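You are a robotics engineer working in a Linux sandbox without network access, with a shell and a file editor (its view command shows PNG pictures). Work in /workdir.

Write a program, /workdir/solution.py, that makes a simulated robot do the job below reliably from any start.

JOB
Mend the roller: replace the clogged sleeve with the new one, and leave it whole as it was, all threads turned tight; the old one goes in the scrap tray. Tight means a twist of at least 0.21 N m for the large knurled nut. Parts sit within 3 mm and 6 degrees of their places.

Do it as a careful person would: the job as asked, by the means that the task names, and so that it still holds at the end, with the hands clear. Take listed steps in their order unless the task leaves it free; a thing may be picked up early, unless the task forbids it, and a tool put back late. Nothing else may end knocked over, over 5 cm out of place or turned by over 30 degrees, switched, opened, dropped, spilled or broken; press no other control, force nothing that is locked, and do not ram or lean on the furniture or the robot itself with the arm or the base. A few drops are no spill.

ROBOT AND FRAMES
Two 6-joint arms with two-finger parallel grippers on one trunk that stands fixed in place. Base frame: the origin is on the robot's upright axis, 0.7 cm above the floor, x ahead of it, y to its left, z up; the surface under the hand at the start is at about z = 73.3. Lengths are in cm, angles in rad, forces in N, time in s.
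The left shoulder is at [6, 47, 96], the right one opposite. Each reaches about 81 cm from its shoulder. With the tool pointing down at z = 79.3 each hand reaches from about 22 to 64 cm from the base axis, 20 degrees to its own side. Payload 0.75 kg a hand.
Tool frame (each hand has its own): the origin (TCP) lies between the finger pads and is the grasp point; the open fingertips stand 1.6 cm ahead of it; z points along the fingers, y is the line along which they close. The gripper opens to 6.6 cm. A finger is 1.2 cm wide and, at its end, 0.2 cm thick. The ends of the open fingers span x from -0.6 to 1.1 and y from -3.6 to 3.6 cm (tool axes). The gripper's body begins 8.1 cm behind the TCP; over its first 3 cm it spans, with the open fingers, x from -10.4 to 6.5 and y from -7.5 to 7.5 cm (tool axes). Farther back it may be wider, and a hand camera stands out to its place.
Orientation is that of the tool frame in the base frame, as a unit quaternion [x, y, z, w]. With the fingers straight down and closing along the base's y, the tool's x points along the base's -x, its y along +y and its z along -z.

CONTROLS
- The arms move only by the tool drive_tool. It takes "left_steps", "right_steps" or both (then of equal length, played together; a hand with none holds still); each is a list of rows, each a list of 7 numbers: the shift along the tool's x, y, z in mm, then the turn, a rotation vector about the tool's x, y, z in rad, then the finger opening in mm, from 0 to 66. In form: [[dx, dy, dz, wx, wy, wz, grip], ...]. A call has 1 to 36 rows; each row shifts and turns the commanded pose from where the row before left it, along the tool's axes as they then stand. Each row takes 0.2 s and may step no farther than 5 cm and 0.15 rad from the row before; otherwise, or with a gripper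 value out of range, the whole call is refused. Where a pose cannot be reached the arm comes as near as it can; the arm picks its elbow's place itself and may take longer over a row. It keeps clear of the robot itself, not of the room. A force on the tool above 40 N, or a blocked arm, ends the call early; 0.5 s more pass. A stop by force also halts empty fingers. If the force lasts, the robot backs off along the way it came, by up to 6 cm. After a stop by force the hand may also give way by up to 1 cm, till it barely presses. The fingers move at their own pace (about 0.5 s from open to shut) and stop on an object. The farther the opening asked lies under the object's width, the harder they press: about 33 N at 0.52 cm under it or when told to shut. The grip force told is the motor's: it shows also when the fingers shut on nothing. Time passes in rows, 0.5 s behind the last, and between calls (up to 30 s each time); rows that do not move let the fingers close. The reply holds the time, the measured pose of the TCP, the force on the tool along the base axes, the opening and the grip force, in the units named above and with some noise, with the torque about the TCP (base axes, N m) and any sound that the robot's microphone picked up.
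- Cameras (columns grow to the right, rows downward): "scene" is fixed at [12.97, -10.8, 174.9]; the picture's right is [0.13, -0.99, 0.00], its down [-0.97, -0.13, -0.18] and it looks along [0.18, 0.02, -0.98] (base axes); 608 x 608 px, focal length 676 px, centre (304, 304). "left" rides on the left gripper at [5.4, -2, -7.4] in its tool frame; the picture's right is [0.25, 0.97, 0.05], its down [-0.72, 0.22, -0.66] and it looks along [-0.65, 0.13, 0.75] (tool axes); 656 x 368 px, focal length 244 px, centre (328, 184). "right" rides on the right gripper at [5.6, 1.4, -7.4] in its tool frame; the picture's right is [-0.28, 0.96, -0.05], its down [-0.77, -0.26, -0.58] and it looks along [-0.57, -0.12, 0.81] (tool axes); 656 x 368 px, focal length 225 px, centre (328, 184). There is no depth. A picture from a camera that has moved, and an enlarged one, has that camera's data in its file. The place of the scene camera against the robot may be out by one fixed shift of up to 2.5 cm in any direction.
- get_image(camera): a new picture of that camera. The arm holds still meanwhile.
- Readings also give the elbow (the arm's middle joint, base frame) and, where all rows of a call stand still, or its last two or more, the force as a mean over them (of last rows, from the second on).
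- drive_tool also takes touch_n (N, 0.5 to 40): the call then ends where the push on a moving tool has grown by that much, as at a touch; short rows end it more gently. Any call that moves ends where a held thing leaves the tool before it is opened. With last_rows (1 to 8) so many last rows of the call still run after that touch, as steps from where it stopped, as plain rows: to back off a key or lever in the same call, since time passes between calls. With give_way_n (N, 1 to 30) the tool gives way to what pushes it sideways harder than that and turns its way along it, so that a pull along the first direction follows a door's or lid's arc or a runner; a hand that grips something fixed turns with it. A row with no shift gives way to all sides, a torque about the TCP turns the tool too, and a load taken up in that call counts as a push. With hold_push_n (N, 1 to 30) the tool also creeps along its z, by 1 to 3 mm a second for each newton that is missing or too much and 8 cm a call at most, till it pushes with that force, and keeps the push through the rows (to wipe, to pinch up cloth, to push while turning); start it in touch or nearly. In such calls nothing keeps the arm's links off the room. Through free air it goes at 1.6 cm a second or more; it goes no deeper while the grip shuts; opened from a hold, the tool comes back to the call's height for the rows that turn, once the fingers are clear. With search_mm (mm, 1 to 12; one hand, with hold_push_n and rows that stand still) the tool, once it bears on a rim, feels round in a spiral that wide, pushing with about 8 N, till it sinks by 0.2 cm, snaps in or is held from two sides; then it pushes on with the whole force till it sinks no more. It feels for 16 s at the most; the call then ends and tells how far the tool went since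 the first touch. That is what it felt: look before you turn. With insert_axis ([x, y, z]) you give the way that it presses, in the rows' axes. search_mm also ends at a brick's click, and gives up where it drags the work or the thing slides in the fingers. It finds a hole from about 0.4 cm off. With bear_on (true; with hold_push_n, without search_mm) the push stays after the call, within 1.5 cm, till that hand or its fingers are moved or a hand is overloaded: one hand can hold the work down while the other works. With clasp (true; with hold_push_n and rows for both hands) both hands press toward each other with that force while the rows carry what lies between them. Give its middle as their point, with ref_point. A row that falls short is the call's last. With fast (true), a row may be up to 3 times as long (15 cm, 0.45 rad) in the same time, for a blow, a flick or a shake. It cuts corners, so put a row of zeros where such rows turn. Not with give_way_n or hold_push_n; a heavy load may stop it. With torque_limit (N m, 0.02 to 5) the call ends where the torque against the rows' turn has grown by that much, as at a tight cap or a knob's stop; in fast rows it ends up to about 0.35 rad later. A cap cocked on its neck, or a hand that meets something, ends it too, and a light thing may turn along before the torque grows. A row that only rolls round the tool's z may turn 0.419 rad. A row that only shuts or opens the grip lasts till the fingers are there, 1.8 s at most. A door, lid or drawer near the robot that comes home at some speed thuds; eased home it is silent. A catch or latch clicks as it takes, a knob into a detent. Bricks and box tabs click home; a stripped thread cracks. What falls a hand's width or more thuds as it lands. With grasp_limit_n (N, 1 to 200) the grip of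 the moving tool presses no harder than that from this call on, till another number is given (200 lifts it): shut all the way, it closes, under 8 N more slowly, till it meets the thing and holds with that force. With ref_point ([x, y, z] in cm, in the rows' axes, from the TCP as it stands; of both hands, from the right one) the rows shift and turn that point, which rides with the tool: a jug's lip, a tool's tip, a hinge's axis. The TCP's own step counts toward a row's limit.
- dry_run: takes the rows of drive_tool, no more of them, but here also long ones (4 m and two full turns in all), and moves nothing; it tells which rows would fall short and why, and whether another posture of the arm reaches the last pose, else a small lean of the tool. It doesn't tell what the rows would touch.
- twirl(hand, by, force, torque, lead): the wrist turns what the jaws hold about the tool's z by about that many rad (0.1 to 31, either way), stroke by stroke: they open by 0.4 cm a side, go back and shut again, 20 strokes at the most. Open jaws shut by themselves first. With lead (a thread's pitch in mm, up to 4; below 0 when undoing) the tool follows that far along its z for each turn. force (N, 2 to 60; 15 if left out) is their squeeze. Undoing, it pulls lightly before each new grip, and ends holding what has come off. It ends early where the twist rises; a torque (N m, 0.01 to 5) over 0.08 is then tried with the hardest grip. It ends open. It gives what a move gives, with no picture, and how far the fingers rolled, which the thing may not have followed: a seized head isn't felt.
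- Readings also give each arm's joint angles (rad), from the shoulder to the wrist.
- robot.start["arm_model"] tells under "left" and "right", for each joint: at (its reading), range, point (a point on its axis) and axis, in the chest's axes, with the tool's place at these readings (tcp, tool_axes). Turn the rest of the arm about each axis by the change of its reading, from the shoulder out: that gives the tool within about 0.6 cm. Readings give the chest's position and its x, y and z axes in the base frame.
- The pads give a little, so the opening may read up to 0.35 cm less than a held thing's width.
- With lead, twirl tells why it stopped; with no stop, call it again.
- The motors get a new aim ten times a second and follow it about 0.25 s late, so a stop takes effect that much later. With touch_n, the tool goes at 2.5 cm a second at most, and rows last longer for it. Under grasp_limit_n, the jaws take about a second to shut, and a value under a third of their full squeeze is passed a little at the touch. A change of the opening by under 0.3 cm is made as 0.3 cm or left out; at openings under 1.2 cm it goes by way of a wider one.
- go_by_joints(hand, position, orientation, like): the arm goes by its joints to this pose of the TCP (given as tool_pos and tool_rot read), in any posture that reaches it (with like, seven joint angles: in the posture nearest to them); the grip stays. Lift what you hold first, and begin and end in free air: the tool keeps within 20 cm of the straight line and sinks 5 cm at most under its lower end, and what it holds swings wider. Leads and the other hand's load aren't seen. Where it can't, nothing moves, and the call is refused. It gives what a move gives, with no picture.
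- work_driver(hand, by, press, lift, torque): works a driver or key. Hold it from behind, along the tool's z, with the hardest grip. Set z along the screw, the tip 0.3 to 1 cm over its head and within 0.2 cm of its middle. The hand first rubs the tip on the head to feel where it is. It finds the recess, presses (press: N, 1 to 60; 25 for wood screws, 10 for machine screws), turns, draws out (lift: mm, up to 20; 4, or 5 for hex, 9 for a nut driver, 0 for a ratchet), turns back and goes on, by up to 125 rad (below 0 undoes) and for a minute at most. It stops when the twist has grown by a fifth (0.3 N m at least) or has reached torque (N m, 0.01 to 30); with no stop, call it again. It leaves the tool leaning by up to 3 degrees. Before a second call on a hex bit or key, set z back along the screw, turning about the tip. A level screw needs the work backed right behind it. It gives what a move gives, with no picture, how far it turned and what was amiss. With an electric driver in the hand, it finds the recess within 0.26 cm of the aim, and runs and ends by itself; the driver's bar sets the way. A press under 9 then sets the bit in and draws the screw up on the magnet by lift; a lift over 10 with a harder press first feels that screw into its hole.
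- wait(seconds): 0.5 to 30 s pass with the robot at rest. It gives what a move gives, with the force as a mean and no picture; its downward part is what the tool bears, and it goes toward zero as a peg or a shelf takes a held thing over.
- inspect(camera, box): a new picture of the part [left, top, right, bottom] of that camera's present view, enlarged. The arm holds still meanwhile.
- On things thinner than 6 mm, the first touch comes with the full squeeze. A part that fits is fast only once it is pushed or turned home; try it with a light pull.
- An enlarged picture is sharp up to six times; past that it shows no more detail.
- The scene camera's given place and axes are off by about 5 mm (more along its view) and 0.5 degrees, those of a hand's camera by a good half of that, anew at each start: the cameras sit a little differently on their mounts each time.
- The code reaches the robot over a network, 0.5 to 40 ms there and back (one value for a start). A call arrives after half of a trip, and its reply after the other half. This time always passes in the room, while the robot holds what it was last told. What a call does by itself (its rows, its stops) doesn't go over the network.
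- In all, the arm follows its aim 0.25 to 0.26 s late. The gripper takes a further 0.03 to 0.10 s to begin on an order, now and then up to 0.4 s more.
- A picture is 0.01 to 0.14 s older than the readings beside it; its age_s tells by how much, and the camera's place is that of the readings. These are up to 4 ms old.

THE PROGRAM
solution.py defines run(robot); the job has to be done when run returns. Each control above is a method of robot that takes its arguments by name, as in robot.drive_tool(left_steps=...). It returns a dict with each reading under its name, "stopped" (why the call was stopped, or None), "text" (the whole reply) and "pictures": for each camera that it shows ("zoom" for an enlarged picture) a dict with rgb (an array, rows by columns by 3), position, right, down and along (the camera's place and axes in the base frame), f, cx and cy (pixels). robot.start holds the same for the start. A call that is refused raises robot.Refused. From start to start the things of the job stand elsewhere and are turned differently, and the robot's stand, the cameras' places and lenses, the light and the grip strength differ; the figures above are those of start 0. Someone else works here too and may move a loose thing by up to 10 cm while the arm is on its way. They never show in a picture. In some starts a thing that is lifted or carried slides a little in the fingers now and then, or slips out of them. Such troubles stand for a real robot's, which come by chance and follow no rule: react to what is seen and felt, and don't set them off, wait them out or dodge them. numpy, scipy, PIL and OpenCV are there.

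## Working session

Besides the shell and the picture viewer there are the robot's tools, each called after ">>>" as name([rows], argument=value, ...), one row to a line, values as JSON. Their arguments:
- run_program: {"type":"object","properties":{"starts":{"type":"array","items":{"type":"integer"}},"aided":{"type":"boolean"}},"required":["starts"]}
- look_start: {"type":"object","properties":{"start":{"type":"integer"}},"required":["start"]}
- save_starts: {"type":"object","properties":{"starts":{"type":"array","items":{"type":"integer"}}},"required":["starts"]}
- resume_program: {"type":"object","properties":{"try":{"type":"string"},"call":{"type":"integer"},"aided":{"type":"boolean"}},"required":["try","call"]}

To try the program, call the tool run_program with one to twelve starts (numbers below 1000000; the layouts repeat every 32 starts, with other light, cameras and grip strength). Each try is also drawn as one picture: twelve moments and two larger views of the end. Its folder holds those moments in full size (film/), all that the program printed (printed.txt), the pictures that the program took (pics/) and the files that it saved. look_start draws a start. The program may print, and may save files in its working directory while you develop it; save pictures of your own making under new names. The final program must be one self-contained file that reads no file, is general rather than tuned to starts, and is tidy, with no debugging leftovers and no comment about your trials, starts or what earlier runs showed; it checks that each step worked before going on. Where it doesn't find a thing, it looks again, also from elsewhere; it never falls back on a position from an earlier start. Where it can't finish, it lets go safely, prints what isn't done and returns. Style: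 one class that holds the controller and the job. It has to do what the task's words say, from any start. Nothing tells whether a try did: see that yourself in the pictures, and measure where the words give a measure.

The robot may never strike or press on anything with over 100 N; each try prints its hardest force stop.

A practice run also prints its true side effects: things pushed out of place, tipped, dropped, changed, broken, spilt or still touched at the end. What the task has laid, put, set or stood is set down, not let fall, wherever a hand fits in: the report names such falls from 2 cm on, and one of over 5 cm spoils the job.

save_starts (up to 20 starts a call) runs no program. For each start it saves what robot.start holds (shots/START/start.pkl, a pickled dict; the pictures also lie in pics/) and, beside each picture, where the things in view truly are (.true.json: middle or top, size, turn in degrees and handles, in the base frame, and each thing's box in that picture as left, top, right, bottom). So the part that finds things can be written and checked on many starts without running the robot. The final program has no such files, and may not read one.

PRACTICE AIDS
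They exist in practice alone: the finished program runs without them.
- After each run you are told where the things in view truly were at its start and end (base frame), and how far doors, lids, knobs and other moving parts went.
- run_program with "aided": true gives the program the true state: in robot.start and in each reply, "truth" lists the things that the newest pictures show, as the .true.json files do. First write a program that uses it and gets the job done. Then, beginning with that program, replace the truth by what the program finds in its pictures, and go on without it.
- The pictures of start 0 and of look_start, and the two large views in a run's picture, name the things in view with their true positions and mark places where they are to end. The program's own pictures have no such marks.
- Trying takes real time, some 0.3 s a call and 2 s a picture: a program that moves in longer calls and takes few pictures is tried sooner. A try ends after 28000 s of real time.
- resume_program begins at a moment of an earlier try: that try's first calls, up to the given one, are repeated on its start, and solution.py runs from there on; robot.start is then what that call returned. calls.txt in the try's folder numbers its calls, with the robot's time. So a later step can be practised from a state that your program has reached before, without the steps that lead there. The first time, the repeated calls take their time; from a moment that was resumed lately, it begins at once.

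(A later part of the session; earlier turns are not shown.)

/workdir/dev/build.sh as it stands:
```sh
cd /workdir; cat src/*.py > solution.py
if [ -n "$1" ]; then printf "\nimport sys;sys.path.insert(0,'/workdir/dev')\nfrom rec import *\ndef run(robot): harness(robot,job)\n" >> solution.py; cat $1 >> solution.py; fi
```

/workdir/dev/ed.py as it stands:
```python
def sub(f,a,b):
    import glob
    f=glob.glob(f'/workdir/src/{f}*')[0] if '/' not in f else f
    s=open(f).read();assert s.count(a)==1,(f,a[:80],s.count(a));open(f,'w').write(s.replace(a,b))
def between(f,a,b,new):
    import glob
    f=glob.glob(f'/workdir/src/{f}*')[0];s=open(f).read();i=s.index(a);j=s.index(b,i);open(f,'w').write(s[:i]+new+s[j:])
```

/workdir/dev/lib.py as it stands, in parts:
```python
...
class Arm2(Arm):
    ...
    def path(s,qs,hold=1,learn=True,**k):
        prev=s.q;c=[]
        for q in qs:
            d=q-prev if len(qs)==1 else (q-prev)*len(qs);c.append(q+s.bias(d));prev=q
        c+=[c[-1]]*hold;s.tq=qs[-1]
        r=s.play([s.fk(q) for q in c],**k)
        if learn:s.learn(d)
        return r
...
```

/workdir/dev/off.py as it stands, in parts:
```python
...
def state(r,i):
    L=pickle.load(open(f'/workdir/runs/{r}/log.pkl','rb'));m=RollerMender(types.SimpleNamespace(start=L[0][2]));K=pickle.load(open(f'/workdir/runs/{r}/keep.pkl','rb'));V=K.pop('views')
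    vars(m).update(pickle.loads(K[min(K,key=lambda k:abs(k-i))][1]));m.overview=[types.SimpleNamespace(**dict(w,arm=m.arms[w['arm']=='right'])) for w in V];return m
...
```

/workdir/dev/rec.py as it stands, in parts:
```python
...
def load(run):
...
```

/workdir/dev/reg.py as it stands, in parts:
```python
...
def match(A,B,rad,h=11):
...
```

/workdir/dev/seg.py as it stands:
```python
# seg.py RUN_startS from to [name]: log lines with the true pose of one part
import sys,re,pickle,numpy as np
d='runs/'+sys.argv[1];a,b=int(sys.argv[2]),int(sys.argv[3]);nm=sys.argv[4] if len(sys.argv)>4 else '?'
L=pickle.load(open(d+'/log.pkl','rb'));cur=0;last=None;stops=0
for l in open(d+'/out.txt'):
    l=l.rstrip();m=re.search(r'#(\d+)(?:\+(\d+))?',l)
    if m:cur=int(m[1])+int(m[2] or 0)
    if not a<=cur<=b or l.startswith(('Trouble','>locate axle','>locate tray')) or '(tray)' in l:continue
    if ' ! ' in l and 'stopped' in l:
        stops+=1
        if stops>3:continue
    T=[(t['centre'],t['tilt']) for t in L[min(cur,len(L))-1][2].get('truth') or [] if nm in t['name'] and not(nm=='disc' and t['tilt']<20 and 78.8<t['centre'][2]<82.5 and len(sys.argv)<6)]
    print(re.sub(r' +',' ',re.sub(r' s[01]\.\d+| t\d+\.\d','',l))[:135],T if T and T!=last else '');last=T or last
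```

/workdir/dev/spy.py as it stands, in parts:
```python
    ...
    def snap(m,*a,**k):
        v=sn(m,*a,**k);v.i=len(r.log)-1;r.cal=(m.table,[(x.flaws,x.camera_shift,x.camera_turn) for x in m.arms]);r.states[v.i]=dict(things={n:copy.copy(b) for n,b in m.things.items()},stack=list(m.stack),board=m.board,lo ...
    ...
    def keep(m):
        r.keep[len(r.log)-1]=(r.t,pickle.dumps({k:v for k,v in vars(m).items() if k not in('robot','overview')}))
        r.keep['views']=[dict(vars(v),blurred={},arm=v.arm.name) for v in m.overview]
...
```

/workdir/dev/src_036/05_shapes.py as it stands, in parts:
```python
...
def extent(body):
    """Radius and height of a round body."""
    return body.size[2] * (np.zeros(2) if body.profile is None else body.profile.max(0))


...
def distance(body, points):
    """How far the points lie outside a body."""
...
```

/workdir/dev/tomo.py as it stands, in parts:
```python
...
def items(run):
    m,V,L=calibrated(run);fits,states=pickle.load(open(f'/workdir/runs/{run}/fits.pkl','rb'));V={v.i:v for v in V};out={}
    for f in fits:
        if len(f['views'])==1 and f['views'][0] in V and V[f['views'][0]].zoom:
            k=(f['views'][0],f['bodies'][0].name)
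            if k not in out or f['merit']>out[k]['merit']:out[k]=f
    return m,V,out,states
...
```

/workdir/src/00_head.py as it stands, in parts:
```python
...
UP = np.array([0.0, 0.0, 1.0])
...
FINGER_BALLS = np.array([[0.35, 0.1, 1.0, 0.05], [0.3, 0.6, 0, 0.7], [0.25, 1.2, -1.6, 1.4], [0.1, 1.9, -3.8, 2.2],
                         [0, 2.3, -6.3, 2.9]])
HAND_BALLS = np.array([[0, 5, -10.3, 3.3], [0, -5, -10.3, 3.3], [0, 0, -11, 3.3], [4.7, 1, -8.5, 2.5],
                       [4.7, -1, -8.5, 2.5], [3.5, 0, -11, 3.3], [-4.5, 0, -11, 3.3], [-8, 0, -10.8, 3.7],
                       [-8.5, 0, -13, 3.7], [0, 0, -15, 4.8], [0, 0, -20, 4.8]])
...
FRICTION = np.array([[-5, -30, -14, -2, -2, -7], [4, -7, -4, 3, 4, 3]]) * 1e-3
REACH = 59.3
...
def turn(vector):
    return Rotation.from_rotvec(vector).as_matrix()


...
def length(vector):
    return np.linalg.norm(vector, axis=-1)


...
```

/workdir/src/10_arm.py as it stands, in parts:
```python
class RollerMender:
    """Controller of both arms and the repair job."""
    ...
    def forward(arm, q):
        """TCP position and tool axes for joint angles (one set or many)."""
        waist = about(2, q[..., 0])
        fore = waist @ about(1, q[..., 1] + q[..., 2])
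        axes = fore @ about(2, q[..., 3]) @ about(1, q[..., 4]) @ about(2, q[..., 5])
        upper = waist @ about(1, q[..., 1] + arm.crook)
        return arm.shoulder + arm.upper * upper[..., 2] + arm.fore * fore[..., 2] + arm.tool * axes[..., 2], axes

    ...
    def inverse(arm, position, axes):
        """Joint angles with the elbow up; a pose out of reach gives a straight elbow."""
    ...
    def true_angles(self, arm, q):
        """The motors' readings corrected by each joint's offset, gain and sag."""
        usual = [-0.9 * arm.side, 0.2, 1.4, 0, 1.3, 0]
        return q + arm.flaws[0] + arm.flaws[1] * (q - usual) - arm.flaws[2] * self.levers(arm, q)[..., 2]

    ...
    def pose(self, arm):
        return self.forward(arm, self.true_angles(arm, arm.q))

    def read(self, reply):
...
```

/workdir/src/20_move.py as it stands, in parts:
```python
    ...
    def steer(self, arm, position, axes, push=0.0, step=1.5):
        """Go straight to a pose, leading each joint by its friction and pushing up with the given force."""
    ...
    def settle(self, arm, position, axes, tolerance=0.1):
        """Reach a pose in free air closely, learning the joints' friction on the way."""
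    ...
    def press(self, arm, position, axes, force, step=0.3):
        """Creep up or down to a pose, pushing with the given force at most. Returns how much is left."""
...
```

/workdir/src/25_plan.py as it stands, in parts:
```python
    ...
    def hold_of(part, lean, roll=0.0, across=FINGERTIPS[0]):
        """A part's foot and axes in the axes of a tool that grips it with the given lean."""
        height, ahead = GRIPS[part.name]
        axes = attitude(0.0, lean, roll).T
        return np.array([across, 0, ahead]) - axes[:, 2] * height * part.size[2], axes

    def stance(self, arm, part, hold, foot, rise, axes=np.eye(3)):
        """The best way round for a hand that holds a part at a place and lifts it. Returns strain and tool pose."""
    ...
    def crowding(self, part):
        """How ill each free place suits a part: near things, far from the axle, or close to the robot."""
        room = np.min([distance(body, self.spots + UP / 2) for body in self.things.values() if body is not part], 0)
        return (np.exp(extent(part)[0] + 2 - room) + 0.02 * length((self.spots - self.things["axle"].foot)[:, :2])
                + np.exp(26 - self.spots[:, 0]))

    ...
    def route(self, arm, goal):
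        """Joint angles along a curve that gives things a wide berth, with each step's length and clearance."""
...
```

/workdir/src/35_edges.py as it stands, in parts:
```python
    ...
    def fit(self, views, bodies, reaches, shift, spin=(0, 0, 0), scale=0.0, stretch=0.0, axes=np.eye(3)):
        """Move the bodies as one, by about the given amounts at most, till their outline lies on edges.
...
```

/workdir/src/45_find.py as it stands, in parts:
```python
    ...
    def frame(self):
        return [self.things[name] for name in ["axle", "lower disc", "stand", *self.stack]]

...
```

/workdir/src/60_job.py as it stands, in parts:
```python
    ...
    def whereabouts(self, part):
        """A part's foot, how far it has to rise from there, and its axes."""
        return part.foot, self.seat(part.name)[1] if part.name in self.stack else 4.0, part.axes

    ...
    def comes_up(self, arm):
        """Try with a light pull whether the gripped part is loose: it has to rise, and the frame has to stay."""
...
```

```bash
cd /workdir && export OMP_NUM_THREADS=1 OPENBLAS_NUM_THREADS=1; grep -h "choose_grip" runs/040_start112/out.txt | cut -c1-150; cat > dev/c13.py <<'E'
from off import *
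m=state('040_start112',357)
for nm in ('cap','nut','bush','disc','old sleeve'):
    p=m.things[nm];o=[]
    for lean in np.arange(.7,1.25,.1):
        h=m.hold_of(p,lean);B=np.vstack([HAND_BALLS,FINGER_BALLS]);o.append(((B[:,:3]-h[0])@h[1][:,2]-B[:,3]).min())
    print(nm,np.array(o))
p=m.things['disc'];a=m.arms[0];print(m.stack,p.foot)
costs=m.crowding(p)
for lean in np.arange(.5,1.25,.1):
    h=m.hold_of(p,lean);print('%.1f'%lean,'%.1f'%m.stance(a,p,h,*m.whereabouts(p))[0],'%.1f'%min(m.stance(a,p,h,m.spots[k],5)[0] for k in np.argsort(costs)[:60]))
K=pickle.load(open('/workdir/runs/040_start124/keep.pkl','rb'));K.pop('views')
for k in list(K)[:12]:print(k,(pickle.loads(K[k][1])['arms'][0].friction*1000).round().astype(int).tolist())
E
cd dev; python3 c13.py; cd ..; python3 dev/seg.py 040_start124 100 135 nut | cut -c1-120
```

```text
 choose_grip cap (([51.11 14.56 96.59] 0)) =(0.09 left ([0.55 0.   1.89])) #53+0 
 choose_grip cap (([51.11 14.6  96.68] 2.18)) =(0.10 left ([0.55 0.   1.91])) #68+0 
 choose_grip nut (([51.1  14.54 94.99] 4.78)) =(0.03 left ([0.65 0.   2.09])) #252+0 
 choose_grip bush (([51.13 14.61 92.82] 6.08)) =(0.45 left ([0.5  0.   1.84])) #308+0 
 choose_grip disc (([51.08 14.59 90.43] 8.47)) =(0.25 left ([0.74 0.   3.11])) #357+0 
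 choose_grip old sleeve (([51.08 14.57 80.81] 18.02) ([37.31 -5.01 75.93] 4.50)) =(0.38 left ([4.82 0.   7.14])) #518+0 
 choose_grip old sleeve (([51.08 14.57 80.81] 18.02) ([37.31 -5.01 75.93] 4.50)) =(0.38 left ([4.82 0.   7.14])) #518+0 
 choose_grip new sleeve (([52.77 -0.36 75.71] 4.00) ([51.13 14.56 80.91] 18.02)) =(0.41 left ([4.82 0.   7.14])) #591+0 
 choose_grip new sleeve (([52.77 -0.36 75.71] 4.00) ([51.13 14.56 80.91] 18.02)) =(0.41 left ([4.82 0.   7.14])) #591+0 
 choose_grip disc (([49.77 -6.72 75.48] 4.00) ([51.24 14.57 90.47] 8.47)) =(2.37 left ([1.61 0.   2.69])) #659+0 
 choose_grip disc (([49.77 -6.72 75.48] 4.00) ([51.24 14.57 90.47] 8.47)) =(2.37 left ([1.61 0.   2.69])) #659+0 
 choose_grip bush (([45.09  5.31 75.43] 4.00) ([51.2  14.57 92.85] 6.08)) =(0.85 left ([0.5  0.   1.84])) #759+0 
 choose_grip bush (([45.09  5.31 75.43] 4.00) ([51.2  14.57 92.85] 6.08)) =(0.85 left ([0.5  0.   1.84])) #759+0 
 choose_grip nut (([33.3   7.35 75.49] 4.00) ([51.17 14.56 94.05] 4.78)) =(0.15 left ([0.65 0.   2.09])) #818+0 
 choose_grip nut (([33.3   7.35 75.49] 4.00) ([51.17 14.56 94.05] 4.78)) =(0.15 left ([0.65 0.   2.09])) #818+0 
 choose_grip cap (([41.3   9.36 75.44] 4.00) ([51.22 14.47 96.64] 2.18)) =(0.30 left ([0.55 0.   1.91])) #1067+0 
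 choose_grip cap (([41.3   9.36 75.44] 4.00) ([51.22 14.47 96.64] 2.18)) =(0.30 left ([0.55 0.   1.91])) #1067+0 
cap [ 0.9   0.91  0.92 -0.05 -1.08 -2.12]
nut [ 1.16  1.19  1.22  0.28 -0.73 -1.74]
bush [ 0.79  0.78  0.77 -0.21 -1.26 -2.32]
disc [ 2.06  2.04  2.03  1.03 -0.02 -1.09]
old sleeve [7.57 7.59 7.62 6.68 5.67 4.66]
['old sleeve', 'disc'] [51.08 14.59 90.43]
0.5 0.3 1844.9
0.6 0.3 983.1
0.7 0.3 487.9
0.8 0.7 2070.8
0.9 1.1 2820.4
1.0 1.3 7628.6
1.1 1.5 8008.1
1.2 1.8 20769.9
0 [[-5, -30, -14, -2, -2, -7], [4, -7, -4, 3, 4, 3]]
52 [[-5, -30, -14, -2, -2, -7], [4, -7, -4, 3, 4, 3]]
67 [[-5, -30, -14, -2, -2, -7], [4, -7, -4, 3, 4, 3]]
113 [[-5, -30, -15, 0, -1, -6], [6, -6, -6, 2, 4, 2]]
134 [[-7, -41, -12, 0, -9, -5], [5, -2, 4, 2, 7, 2]]
138 [[-7, -41, -12, 0, -9, -5], [5, -2, 4, 2, 7, 2]]
154 [[-7, -41, -12, 0, -9, -5], [5, -2, 4, 2, 7, 2]]
168 [[-7, -41, -12, 0, -9, -5], [5, -2, 4, 2, 7, 2]]
179 [[-7, -41, -12, 0, -9, -5], [5, -2, 4, 2, 7, 2]]
266 [[-6, -40, -29, -3, 9, -5], [8, -4, -24, 1, 11, 2]]
270 [[-6, -40, -29, -3, 9, -5], [8, -4, -24, 1, 11, 2]]
287 [[-6, -40, -29, -3, 9, -5], [8, -4, -24, 1, 11, 2]]
 settle left [29.61 -4.46 77.11] 0.20 = #99+2 e[-0.5 -0.5 -0.4] F[ 3. -8. 0.] w1.74 [([40.3, 2.8, 93.4], 0)]
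 press left [29.61 -4.46 73.61] 7.50 =2.34 #101+7 e[ 0.5 -1.1 23.4] F[ 0. -1. 14.] w1.74 
 accept 0.50 (cap) 0.18 =True #114+0 d[ 0.3 -0. -1.2] 
>unscrew #114 
 accept 0.38 (nut) 0.18 =True #121+0 d[-0. -0.3 -0.5] 
 settle left [40.27 3.27 94.31] 0.30 = #121+1 e[-2.2 1.2 -2.1] F[-12. 17. -4.] w6.61 
 roll left 2.56 =0.12 #123+1 q2.59 T-0.12 w4.81 
 accept 0.40 (nut) 0.18 =True #126+0 d[-0.2 0.5 0.9] 
 settle left [40.26 3.32 94.4 ] 0.06 = #126+6 e[ 2.2 -3.3 10. ] F[-14. 16. -4.] w4.81 
 shut_fingers left nut 200 = #132+2 w2.99 33N 
 ! 134 178.0 stopped in row 6 (left hand): the held thing left the tool; the commanded pose is now the measured one 
 roll RAISED the left arm was stopped 
unscrew RAISED the left arm was stopped 
>free_hand #135 
```

```bash
cd /workdir && export OMP_NUM_THREADS=1 OPENBLAS_NUM_THREADS=1; cat > dev/c14.py <<'E'
from off import *
def trace(r,h,a,b):
    L=pickle.load(open(f'/workdir/runs/{r}/log.pkl','rb'));m=RollerMender(types.SimpleNamespace(start=L[0][2]));arm=m.arms[h=='right']
    for i,(n,k,d) in enumerate(L[:b+1]):
        q0=arm.q.copy()
        if 'left_tool_pos' in d:m.read(d)
        if n=='go_by_joints' and k['hand']==h:p,ax=np.array(k['position']),Rotation.from_quat(k['orientation']).as_matrix()
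        for row in k.get(h+'_steps',[]):p,ax=p+ax@np.array(row[:3])/10,ax@turn(row[3:6])
        if i>=a and n=='drive_tool':
            c=m.inverse(arm,p,ax);f=lambda x:(x*1000).round().astype(int)[:5]
            print(i,'cmd-q0',f(c-q0),'moved',f(arm.q-q0),'lead',f(c-arm.q),arm.force.round())
        if d.get('stopped'):p,ax=m.forward(arm,arm.q)
if __name__=='__main__':
    trace('040_start124','left',122,131);print();trace('036_start63','left',883,889);print();trace('040_start124','left',256,266)
E
cd dev; python3 c14.py
```

```text
122 cmd-q0 [ -3   3 -39   0  14] moved [-1  4 -6  2  7] lead [ -2  -1 -33  -1   6] [-6.  9. -2.]
123 cmd-q0 [ -2  -1 -33  -1   6] moved [  0  12 -20   0   5] lead [ -2 -13 -13  -1   1] [-6.  8. -1.]
126 cmd-q0 [ 10 -41   1  -2  -6] moved [ 7  0  0 -2  4] lead [  3 -41   1  -1 -10] [-1.  1. -5.]
127 cmd-q0 [ -7 -45   2   1 -11] moved [-1 -5 -1  2 -4] lead [ -7 -40   3  -1  -7] [ 11. -14.  -0.]
128 cmd-q0 [ -8 -43   8  -3 -10] moved [-1  0  0 -2 -1] lead [ -7 -43   9   0  -9] [ 14. -16.   2.]
129 cmd-q0 [ -8 -44   9   1  -8] moved [ 0 -4  8  0 -5] lead [ -8 -40   1   1  -3] [ 16. -19.   3.]
130 cmd-q0 [ -9 -22 -12   1  11] moved [-3 -1  1  0  6] lead [ -6 -22 -13   0   6] [ 5. -4.  0.]
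131 cmd-q0 [  6 -21 -29   1  -8] moved [  0  -2 -31   2   5] lead [  6 -19   2  -1 -13] [-14.  16.  -4.]

883 cmd-q0 [  2 -21 -13   0   3] moved [0 0 0 2 0] lead [  2 -21 -13  -2   3] [ 6. -8.  2.]
886 cmd-q0 [ -6  -3 -36   0  14] moved [ -2   9 -22   1  16] lead [ -4 -12 -14   0  -1] [-13.  16.  -5.]
887 cmd-q0 [  3 -44  16  -1 -10] moved [  0  -8  24   2 -10] lead [  3 -36  -8  -2   1] [ 16. -19.   3.]
888 cmd-q0 [  9 -22 -29  -4   2] moved [  4   0 -17  -4  -2] lead [  5 -21 -12   1   4] [ 6. -9.  3.]
889 cmd-q0 [-7 -8  7  4  4] moved [  0   1  50   2 -17] lead [ -7  -8 -43   2  21] [  9. -11.   1.]

258 cmd-q0 [  1  -1 -10   0  -3] moved [  0   2  23  -2 -21] lead [  1  -3 -33   2  18] [ 1. -1.  3.]
259 cmd-q0 [  1  -2 -47   4  24] moved [ 0 -1 -7  3  9] lead [  1  -1 -40   1  15] [-14.  15.  -5.]
260 cmd-q0 [  1   1 -45  -1  17] moved [  0   7 -20   0  11] lead [  1  -6 -25  -1   6] [-13.  18.  -4.]
261 cmd-q0 [  1  -6 -25  -1   6] moved [0 0 0 0 0] lead [  1  -6 -26  -1   6] [-12.  15.  -0.]
262 cmd-q0 [  1  -6 -26  -1   6] moved [0 0 0 0 0] lead [  1  -6 -26  -1   6] [-12.  15.  -0.]
263 cmd-q0 [  1  -6 -26  -1   6] moved [  1  12 -20  -1  19] lead [  0 -18  -6   0 -13] [ 1. -0.  6.]
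264 cmd-q0 [  0 -18  -6   0 -13] moved [ 0  0 -1  0  0] lead [  0 -18  -5   0 -14] [ 2. -1.  6.]
265 cmd-q0 [  1  -2 -43  -1  23] moved [  0   8 -15   0  14] lead [  1 -10 -28  -1   8] [-10.  13.  -6.]
266 cmd-q0 [  1 -51 -30  -1   8] moved [  0  13 -24   0  20] lead [  2 -63  -6  -1 -12] [-3.  1. -5.]
```

```bash
cd /workdir && export OMP_NUM_THREADS=1 OPENBLAS_NUM_THREADS=1; python3 - <<'E'
import glob,re,numpy as np
n=0
for f in sorted(glob.glob('runs/03[5-9]_*/out.txt')+glob.glob('runs/040_*/out.txt')):
    for l in open(f):
        if l.startswith('>'):top=l.split('#')[0]
        m=re.match(r' +settle \w+ \[.*?\] (\S*) ?= #(\d+)\+(\d+) e\[(.*?)\]',l)
        if m:
            n+=1;e=np.array(m[4].split(),float)/10;miss=np.linalg.norm(e*[1,1,.5]);tol=float(m[1] or .1)
            if miss>tol+.15 or int(m[3])>11:print(f[5:-8],top,tol,m[2],m[3],e)
print(n)
E
python3 - <<'E'
import pickle,numpy as np
L=pickle.load(open('/workdir/runs/040_start123/log.pkl','rb'));last=None
for i,(n,a,r) in enumerate(L):
    T=[t['centre'] for t in r.get('truth') or [] if t['name']=='blue end disc' and t['tilt']<20 and 78.5<t['centre'][2]<84]
    if T and (last is None or np.linalg.norm(np.subtract(T[0],last))>.25):last=T[0];print(i,last,end='; ')
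E
grep "^>" runs/040_start123/out.txt | cut -d't' -f1-9 | tr '\n' ' '
```

```text
035_start58 >put_on disc  0.06 609 10 [-0.02 -0.25  0.36]
036_start67 >unscrew   0.06 144 8 [-0.13 -0.1   0.49]
038_start46 >screw_on   0.06 916 7 [ 0.2  -0.19  0.52]
038_start46 >screw_on   0.06 943 8 [-0.17  0.18 -0.47]
038_start65 >unscrew   0.06 175 9 [-0.16  0.13 -0.5 ]
039_start111 >screw_on   0.06 812 8 [0.19 0.25 0.71]
039_start111 >screw_on   0.06 850 8 [0.14 0.18 0.37]
039_start116 >screw_on   0.06 939 11 [-0.09  0.21 -0.11]
040_start121 >screw_on   0.06 722 8 [ 0.13 -0.18  0.62]
040_start124 >unscrew   0.06 126 6 [ 0.22 -0.33  1.  ]
040_start124 >unscrew   0.06 322 7 [ 0.16 -0.16  0.7 ]
2514
0 [45.8, 6.5, 80.1]; 127 [45.5, 6.6, 80.1]; 148 [45.1, 6.6, 80.1]; 192 [44.6, 6.7, 80.1]; 869 [44.3, 6.7, 80.1]; 917 [44.0, 6.7, 80.1]; 922 [43.7, 6.8, 80.2]; >look_over  #1 t0.0 >measure_roller  #53 t54.9 >park cap #68 t107.4 >unscrew  #111 t149.4 >park nut #223 t353.5 >park bush #275 t403.6 >park disc #329 t455.9 >scrap  #394 t519.3 >locate tray #454 t578.1 >put_on new sleeve #468 t592.9 >put_on disc #526 t649.0 >free_hand  #540 t664.0 >locate axle #543 t667.9 >locate tray #559 t686.2 >locate disc #572 t701.2 >put_on disc #657 t797.8 >put_on bush #713 t853.9 >put_on nut #779 t917.3 >screw_on  #836 t971.6 >put_on cap #1033 t1260.4 
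```

```bash
cd /workdir && export OMP_NUM_THREADS=1 OPENBLAS_NUM_THREADS=1; [ -d dev/src_040 ] || cp -r src dev/src_040; python3 - <<'E'
import sys;sys.path.insert(0,'dev')
from ed import *
between('20','    def settle(self','    def press(','''    def settle(self, arm, position, axes, tolerance=0.1):
        """Reach a pose in free air closely, learning the joints' friction on the way, and anew if that goes astray."""
        for slack in (1, 1.5):
            for attempt in range(12):
                ways, lead = self.steer(arm, position, axes)
                arm.friction += 0.5 * (ways == [[-1], [1]]) * (lead - arm.friction)
                arm.friction = np.sort(arm.friction, 0).clip(FRICTION - 0.02, FRICTION + 0.02)
                miss = length((self.pose(arm)[0] - position) * [1, 1, 0.5])
                if miss < tolerance * (slack + attempt / 6):
                    return
                if miss * attempt > 2:
                    break
            arm.friction = FRICTION.copy()
        if miss > 0.4 + tolerance:
            raise RuntimeError(f"the {arm.name} hand is held up")

''')
between('25','    def crowding(self','    def route(','''    def crowding(self, part):
        """How ill each free place suits a part: near things, far from the axle, close to the robot or far from it."""
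        room = np.min([distance(body, self.spots + UP / 2) for body in self.things.values() if body is not part], 0)
        reach = np.min([length((self.spots - arm.shoulder)[:, :2]) for arm in self.arms], 0)
        return (np.exp(extent(part)[0] + 2 - room) + 0.02 * length((self.spots - self.things["axle"].foot)[:, :2])
                + np.exp(26 - self.spots[:, 0]) + np.exp((reach - REACH - 7) / 2))

    def choose_spot(self, arm):
        """A free place on the board where the arm can set its load down."""
        costs, best = self.crowding(arm.load), (np.inf, 0)
        for k in np.argsort(costs):
            if costs[k] < best[0]:
                best = min(best, (costs[k] + self.stance(arm, arm.load, arm.hold, self.spots[k], 5)[0], k))
        return self.spots[best[1]]

''')
between('60','    def comes_up(self','    def push_home','''    def comes_up(self, arm):
        """Try with a light pull from the shoulder whether the gripped part rises while the frame stays."""
        position, axes = self.pose(arm)
        rest = [copy(body) for body in self.frame() if body is not self.part]
        for pull in (0, 2.5, 5, 5):
            self.steer(arm, *self.forward(arm, self.true_angles(arm, arm.q) - [0, 0.006, 0, 0, 0, 0]), pull)
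            lift = self.pose(arm)[0][2] - position[2]
            if lift > 0.4:
                self.fit([self.snap(arm, self.things["bush"].foot, 4.5)], rest, (0.8, 0.3, 0.2), shift=0.4)
                break
        self.steer(arm, position, axes)
        return lift > max(0.4, 2 * (rest[0].foot - self.things["axle"].foot)[2])

''')
E
cat > dev/c13.py <<'E'
from off import *
m=state('040_start112',387);a=m.arms[0];print(a.load.name,len(m.spots),a.shoulder,{n:b.foot.round(1).tolist() for n,b in m.things.items() if n in('cap','nut','bush','tray','new sleeve','stand')})
t=time.time();s=m.choose_spot(a);print(s,m.stance(a,a.load,a.hold,s,5)[0],time.time()-t)
c=m.crowding(a.load)
for k in np.argsort(c)[:6]:print(m.spots[k],'%.2f %.1f'%(c[k],m.stance(a,a.load,a.hold,m.spots[k],5)[0]))
E
cd dev; python3 c13.py
```

```text
disc 183 [ 6.01 47.01 95.99] {'bush': [45.1, 5.3, 75.4], 'nut': [33.3, 7.3, 75.5], 'cap': [41.3, 9.4, 75.4], 'stand': [51.1, 14.6, 75.5], 'new sleeve': [52.8, -0.4, 75.7], 'tray': [37.3, -5.0, 75.4]}
[39.3   5.4  75.41] 0.09113895147902804 0.19812798500061035
[49.05 -6.3  75.41] 2.33 19404.3
[58.8   5.4  75.41] 2.37 22070.9
[58.8   7.35 75.41] 2.39 22837.5
[56.85 -6.3  75.41] 2.56 21576.8
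[56.85  5.4  75.41] 2.75 19573.7
[47.1  -4.35 75.41] 2.77 18132.9
```

```bash
cd /workdir && grep -c "for slack in\|light pull from the shoulder\|reach - REACH" src/20_move.py src/25_plan.py src/60_job.py; sh dev/build.sh dev/jm.py; python3 -c "import solution"; awk 'length>120{print FILENAME": "FNR": "length}' src/*.py
```

```text
src/20_move.py:1
src/25_plan.py:1
src/60_job.py:1
```

>>> run_program(starts=[112,124,46,129,130,131,132,133], aided=true)

```text
start 112: the program ran to its end; ended at 1223 s after 966 calls; force stops 0; side effects: none; picture: runs/041_start112/film.png
truly, at the start (base frame, cm): blue end disc middle [51.0, 14.8, 81.0], turned -68.0 degrees; new sleeve middle [52.7, -0.1, 80.9], turned -61.0 degrees; blue end disc middle [51.0, 14.8, 91.6], turned -68.0 degrees; steel bush middle [51.0, 14.8, 93.5], turned -68.0 degrees; large knurled nut middle [51.0, 14.8, 95.2], turned -68.0 degrees; black tip cap middle [51.0, 14.8, 97.7], turned -68.0 degrees; clogged sleeve middle [51.0, 14.8, 86.3], turned -68.0 degrees; scrap top [37.3, -4.8, 75.9], turned 105.0 degrees; paint roller frame middle [47.8, 22.5, 86.6], turned -68.0 degrees; roller job board middle [45.2, 13.2, 75.1], turned -87.0 degrees
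truly, at the end (base frame, cm): blue end disc middle [50.6, 14.6, 81.0], turned -69.0 degrees; new sleeve middle [50.6, 14.6, 86.3], turned -53.0 degrees; blue end disc middle [50.6, 14.6, 91.6], turned -69.0 degrees; steel bush middle [50.6, 14.6, 93.4], turned -20.0 degrees; large knurled nut middle [50.5, 14.6, 95.2], turned 155.0 degrees; black tip cap middle [50.5, 14.6, 97.7], turned -66.0 degrees; clogged sleeve middle [37.2, -4.8, 81.3], turned -98.0 degrees; scrap top [37.3, -4.8, 75.9], turned 105.0 degrees
END True 0

start 124: the program ran to its end; ended at 1243 s after 1020 calls; force stops 0; side effects: none; picture: runs/041_start124/film.png
truly, at the start (base frame, cm): blue end disc middle [40.4, 2.8, 79.6], turned -87.0 degrees; new sleeve middle [48.8, -9.4, 79.4], turned 91.0 degrees; blue end disc middle [40.4, 2.8, 89.9], turned -87.0 degrees; steel bush middle [40.4, 2.8, 91.7], turned -87.0 degrees; large knurled nut middle [40.4, 2.8, 93.4], turned -86.0 degrees; black tip cap middle [40.4, 2.8, 95.9], turned -87.0 degrees; clogged sleeve middle [40.4, 2.8, 84.7], turned -87.0 degrees; scrap top [29.1, -19.6, 74.6], turned 94.0 degrees; scrap tray middle [29.1, -19.6, 75.4], turned 94.0 degrees; paint roller frame middle [39.9, 11.0, 85.0], turned -87.0 degrees; roller job board middle [36.1, 0.4, 73.7], turned -88.0 degrees
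truly, at the end (base frame, cm): new sleeve middle [40.4, 2.7, 84.7], turned 105.0 degrees; blue end disc middle [40.4, 2.7, 89.9], turned -87.0 degrees; steel bush middle [40.4, 2.7, 91.7], turned -77.0 degrees; large knurled nut middle [40.4, 2.7, 93.4], turned 124.0 degrees; black tip cap middle [40.4, 2.7, 95.9], turned -86.0 degrees; clogged sleeve middle [29.1, -19.7, 79.9], turned -86.0 degrees; scrap top [29.1, -19.6, 74.6], turned 94.0 degrees
END True 0

start 46: the program ran to its end; ended at 1467 s after 1213 calls; force stops 0; side effects: none; picture: runs/041_start46/film.png
truly, at the start (base frame, cm): blue end disc middle [45.0, 7.2, 79.9], turned -76.0 degrees; new sleeve middle [48.6, -8.5, 79.8], turned -104.0 degrees; blue end disc middle [45.0, 7.2, 90.3], turned -76.0 degrees; steel bush middle [45.0, 7.2, 92.2], turned -76.0 degrees; large knurled nut middle [45.0, 7.2, 93.9], turned -76.0 degrees; black tip cap middle [45.0, 7.2, 96.4], turned -76.0 degrees; clogged sleeve middle [45.0, 7.2, 85.1], turned -76.0 degrees; scrap top [28.0, -10.8, 74.9], turned 89.0 degrees; scrap tray middle [28.0, -10.8, 75.6], turned 89.0 degrees; paint roller frame middle [43.0, 15.2, 85.4], turned -76.0 degrees; roller job board middle [36.5, 7.0, 74.1], turned -95.0 degrees
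truly, at the end (base frame, cm): blue end disc middle [44.9, 7.2, 79.9], turned -74.0 degrees; new sleeve middle [44.9, 7.1, 85.1], turned -133.0 degrees; blue end disc middle [44.9, 7.2, 90.3], turned -67.0 degrees; steel bush middle [44.9, 7.2, 92.1], turned 109.0 degrees; large knurled nut middle [44.9, 7.2, 93.8], turned -48.0 degrees; black tip cap middle [44.9, 7.2, 96.4], turned -71.0 degrees; clogged sleeve middle [28.0, -10.8, 80.2], turned -98.0 degrees; scrap top [28.0, -10.8, 74.9], turned 89.0 degrees
put_on: the bush slipped out of the fingers #701
END True 1

start 129: the program ran to its end; ended at 1150 s after 996 calls; force stops 0; side effects: none; picture: runs/041_start129/film.png
truly, at the start (base frame, cm): blue end disc middle [46.5, 6.9, 79.6], turned -41.0 degrees; new sleeve middle [46.9, 20.6, 79.5], turned 96.0 degrees; blue end disc middle [46.5, 6.9, 89.3], turned -41.0 degrees; steel bush middle [46.5, 6.9, 91.0], turned -41.0 degrees; large knurled nut middle [46.5, 6.9, 92.7], turned -1.0 degrees; black tip cap middle [46.5, 6.9, 94.9], turned -41.0 degrees; clogged sleeve middle [46.5, 6.9, 84.5], turned -41.0 degrees; scrap top [47.6, -16.7, 75.0], turned 130.0 degrees; paint roller frame middle [40.7, 12.0, 84.7], turned -41.0 degrees; roller job board middle [42.2, 2.4, 74.2], turned -50.0 degrees; scrap tray middle [47.6, -16.7, 75.8], turned 130.0 degrees; roller leaflet middle [67.5, 23.3, 87.0], turned -48.0 degrees
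truly, at the end (base frame, cm): blue end disc middle [46.5, 6.8, 79.6], turned -39.0 degrees; new sleeve middle [46.5, 6.8, 84.5], turned 88.0 degrees; blue end disc middle [46.5, 6.9, 89.3], turned -31.0 degrees; steel bush middle [46.5, 7.0, 91.0], turned -48.0 degrees; large knurled nut middle [46.5, 6.9, 92.6], turned -72.0 degrees; black tip cap middle [46.5, 6.9, 94.9], turned -39.0 degrees; clogged sleeve middle [47.8, -16.5, 79.9], turned -159.0 degrees; scrap top [47.6, -16.7, 75.0], turned 130.0 degrees
END True 0

start 130: the program ran to its end; ended at 1419 s after 1196 calls; force stops 0; side effects: none; picture: runs/041_start130/film.png
truly, at the start (base frame, cm): new sleeve middle [45.0, -8.2, 79.8], turned 89.0 degrees; blue end disc middle [39.7, 1.8, 89.5], turned -79.0 degrees; large knurled nut middle [39.8, 1.8, 92.8], turned -79.0 degrees; black tip cap middle [39.8, 1.8, 95.1], turned -79.0 degrees; clogged sleeve middle [39.7, 1.8, 84.7], turned -79.0 degrees; scrap top [26.4, -20.7, 75.3], turned 87.0 degrees; paint roller frame middle [38.3, 9.2, 85.0], turned -79.0 degrees; scrap tray middle [26.4, -20.7, 76.1], turned 87.0 degrees; roller job board middle [32.9, -1.6, 74.4], turned -90.0 degrees; roller leaflet middle [64.0, 7.0, 87.3], turned -88.0 degrees
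truly, at the end (base frame, cm): new sleeve middle [39.1, 1.8, 84.7], turned 95.0 degrees; blue end disc middle [39.1, 1.8, 89.5], turned -89.0 degrees; steel bush middle [39.1, 1.7, 91.2], turned -90.0 degrees; large knurled nut middle [39.0, 1.7, 92.7], turned 40.0 degrees; black tip cap middle [39.0, 1.7, 95.1], turned -82.0 degrees; clogged sleeve middle [26.4, -20.8, 80.2], turned -101.0 degrees; scrap top [26.4, -20.6, 75.3], turned 87.0 degrees
put_on: the bush is not where it was #689
END True 1

start 131: the program ran to its end; ended at 1209 s after 986 calls; force stops 0; side effects: none; picture: runs/041_start131/film.png
truly, at the start (base frame, cm): blue end disc middle [40.6, 3.8, 80.5], turned -85.0 degrees; new sleeve middle [49.3, -3.4, 80.4], turned 74.0 degrees; blue end disc middle [40.6, 3.8, 90.6], turned -85.0 degrees; steel bush middle [40.6, 3.8, 92.4], turned -85.0 degrees; large knurled nut middle [40.6, 3.8, 94.0], turned -85.0 degrees; black tip cap middle [40.6, 3.8, 96.4], turned -85.0 degrees; clogged sleeve middle [40.6, 3.8, 85.6], turned -85.0 degrees; scrap top [36.3, -14.7, 75.6], turned -93.0 degrees; paint roller frame middle [39.9, 11.8, 85.8], turned -85.0 degrees; roller job board middle [35.6, 1.8, 74.8], turned -92.0 degrees; scrap tray middle [36.3, -14.7, 76.4], turned -93.0 degrees
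truly, at the end (base frame, cm): blue end disc middle [40.6, 3.8, 80.5], turned -88.0 degrees; new sleeve middle [40.6, 3.8, 85.5], turned 81.0 degrees; blue end disc middle [40.6, 3.8, 90.6], turned -89.0 degrees; steel bush middle [40.5, 3.8, 92.3], turned -76.0 degrees; large knurled nut middle [40.6, 3.8, 94.0], turned -120.0 degrees; black tip cap middle [40.6, 3.8, 96.4], turned -71.0 degrees; clogged sleeve middle [36.2, -14.6, 80.8], turned -100.0 degrees; scrap top [36.3, -14.7, 75.6], turned -93.0 degrees
END True 0

start 132: the program ran to its end; ended at 1182 s after 964 calls; force stops 0; side effects: none; picture: runs/041_start132/film.png
truly, at the start (base frame, cm): blue end disc middle [40.5, -9.8, 80.3], turned -88.0 degrees; new sleeve middle [48.0, -21.4, 80.2], turned -70.0 degrees; blue end disc middle [40.5, -9.8, 89.8], turned -88.0 degrees; steel bush middle [40.5, -9.8, 91.5], turned -88.0 degrees; large knurled nut middle [40.5, -9.8, 93.0], turned -88.0 degrees; black tip cap middle [40.5, -9.8, 95.3], turned -88.0 degrees; clogged sleeve middle [40.5, -9.8, 85.1], turned -88.0 degrees; scrap top [28.2, -28.0, 75.8], turned 176.0 degrees; paint roller frame middle [40.2, -2.3, 85.3], turned -88.0 degrees; roller job board middle [35.6, -9.1, 75.0], turned -93.0 degrees; scrap tray middle [28.2, -28.0, 76.7], turned 176.0 degrees
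truly, at the end (base frame, cm): blue end disc middle [40.3, -9.8, 80.3], turned -89.0 degrees; new sleeve middle [40.3, -9.8, 85.1], turned -49.0 degrees; blue end disc middle [40.3, -9.7, 89.8], turned -89.0 degrees; steel bush middle [40.3, -9.7, 91.5], turned -89.0 degrees; large knurled nut middle [40.4, -9.8, 93.0], turned -165.0 degrees; black tip cap middle [40.4, -9.8, 95.3], turned -88.0 degrees; clogged sleeve middle [28.3, -27.9, 80.7], turned -102.0 degrees; scrap top [28.2, -28.0, 75.8], turned 176.0 degrees; scrap tray middle [28.2, -28.0, 76.7], turned 176.0 degrees
END True 0

start 133: the program ran to its end; ended at 1268 s after 991 calls; force stops 0; side effects: none; picture: runs/041_start133/film.png
truly, at the start (base frame, cm): blue end disc middle [40.5, 12.9, 79.8], turned -93.0 degrees; new sleeve middle [46.5, -5.1, 79.7], turned 143.0 degrees; blue end disc middle [40.5, 12.9, 89.8], turned -93.0 degrees; steel bush middle [40.5, 12.9, 91.6], turned -93.0 degrees; large knurled nut middle [40.5, 12.9, 93.2], turned -93.0 degrees; black tip cap middle [40.5, 12.9, 95.6], turned -93.0 degrees; clogged sleeve middle [40.5, 12.9, 84.8], turned -93.0 degrees; scrap top [29.2, -8.4, 75.0], turned 86.0 degrees; paint roller frame middle [40.9, 20.8, 85.1], turned -93.0 degrees; roller job board middle [36.5, 10.8, 74.1], turned -87.0 degrees
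truly, at the end (base frame, cm): blue end disc middle [40.5, 12.9, 79.8], turned -94.0 degrees; new sleeve middle [40.6, 12.8, 84.8], turned 143.0 degrees; blue end disc middle [40.5, 12.9, 89.8], turned -92.0 degrees; steel bush middle [40.5, 12.9, 91.6], turned -102.0 degrees; large knurled nut middle [40.5, 12.9, 93.2], turned -109.0 degrees; black tip cap middle [40.5, 12.9, 95.6], turned -102.0 degrees; clogged sleeve middle [29.4, -8.5, 80.1], turned -108.0 degrees; scrap top [29.2, -8.4, 75.0], turned 86.0 degrees
END True 0
```

```bash
cd /workdir && cp -r src dev/src_041; python3 - <<'E'
import glob,re,pickle,numpy as np
for d in sorted(glob.glob('runs/041_*')):
    t=open(d+'/out.txt').read();L=pickle.load(open(d+'/log.pkl','rb'));o=[]
    for h,res,i,n in re.findall(r'comes_up (\w+) =(\w+) #(\d+)\+(\d+)',t):
        i,n=int(i),int(n);z=[L[j][2][h+'_tool_pos'][2] for j in range(i-1,i+n) if h+'_tool_pos' in L[j][2]];o.append('%s%.2f'%(res[0],max(z)-z[0]))
    s=t[t.rindex('>screw_on'):];s=s[:s.index('>put_on cap')]
    T=[float(x) for x in re.findall(r'roll \w+ 0\.\d+ =(\S+)',s)]
    print(d[5:],' '.join(o),'| idle %.2f peak %.2f net %.2f'%(np.median(T[:7]),max(T),max(T)-np.median(T[:7])),sorted(set(re.findall(r'heard[^|\n]*',t)))[:0],'crack' in t)
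E
sh dev/build.sh; python3 -c "import solution"; grep -n "open(\|truth\|pickle\|import sys\|spy" solution.py; tail -4 solution.py; wc -l solution.py; python3 -c "
import ast,re
s=open('solution.py').read();t=ast.parse(s)
print([n.name for n in ast.walk(t) if isinstance(n,ast.FunctionDef) and len(re.findall(r'\b'+n.name+r'\b',s))<2], '\n\n\n\n' in s, re.findall(r'\n\n\n +\S.*',s), re.findall(r'[^\n]\n\n?(?:def|class) \w+',s))"
```

```text
041_start112 F0.19 F0.13 F0.18 F0.00 T1.17 | idle 0.13 peak 0.56 net 0.43 [] False
041_start124 F0.04 F0.03 F0.06 T0.54 | idle 0.11 peak 0.47 net 0.36 [] False
041_start129 F0.02 T1.13 | idle 0.12 peak 0.47 net 0.35 [] False
041_start130 F0.11 F0.04 F0.17 F0.28 T1.04 | idle 0.13 peak 0.48 net 0.35 [] False
041_start131 F0.01 F0.00 F0.01 T0.45 | idle 0.10 peak 0.48 net 0.38 [] False
041_start132 F0.01 F0.01 F0.01 T0.44 | idle 0.14 peak 0.50 net 0.36 [] False
041_start133 F0.01 F0.00 F0.02 F0.01 T0.59 | idle 0.10 peak 0.49 net 0.39 [] False
041_start46 F0.01 F0.01 F0.00 F0.01 T0.94 | idle 0.10 peak 0.45 net 0.35 [] False


def run(robot):
    RollerMender(robot).mend()
1480 solution.py
['run', '__init__'] False [] []
```

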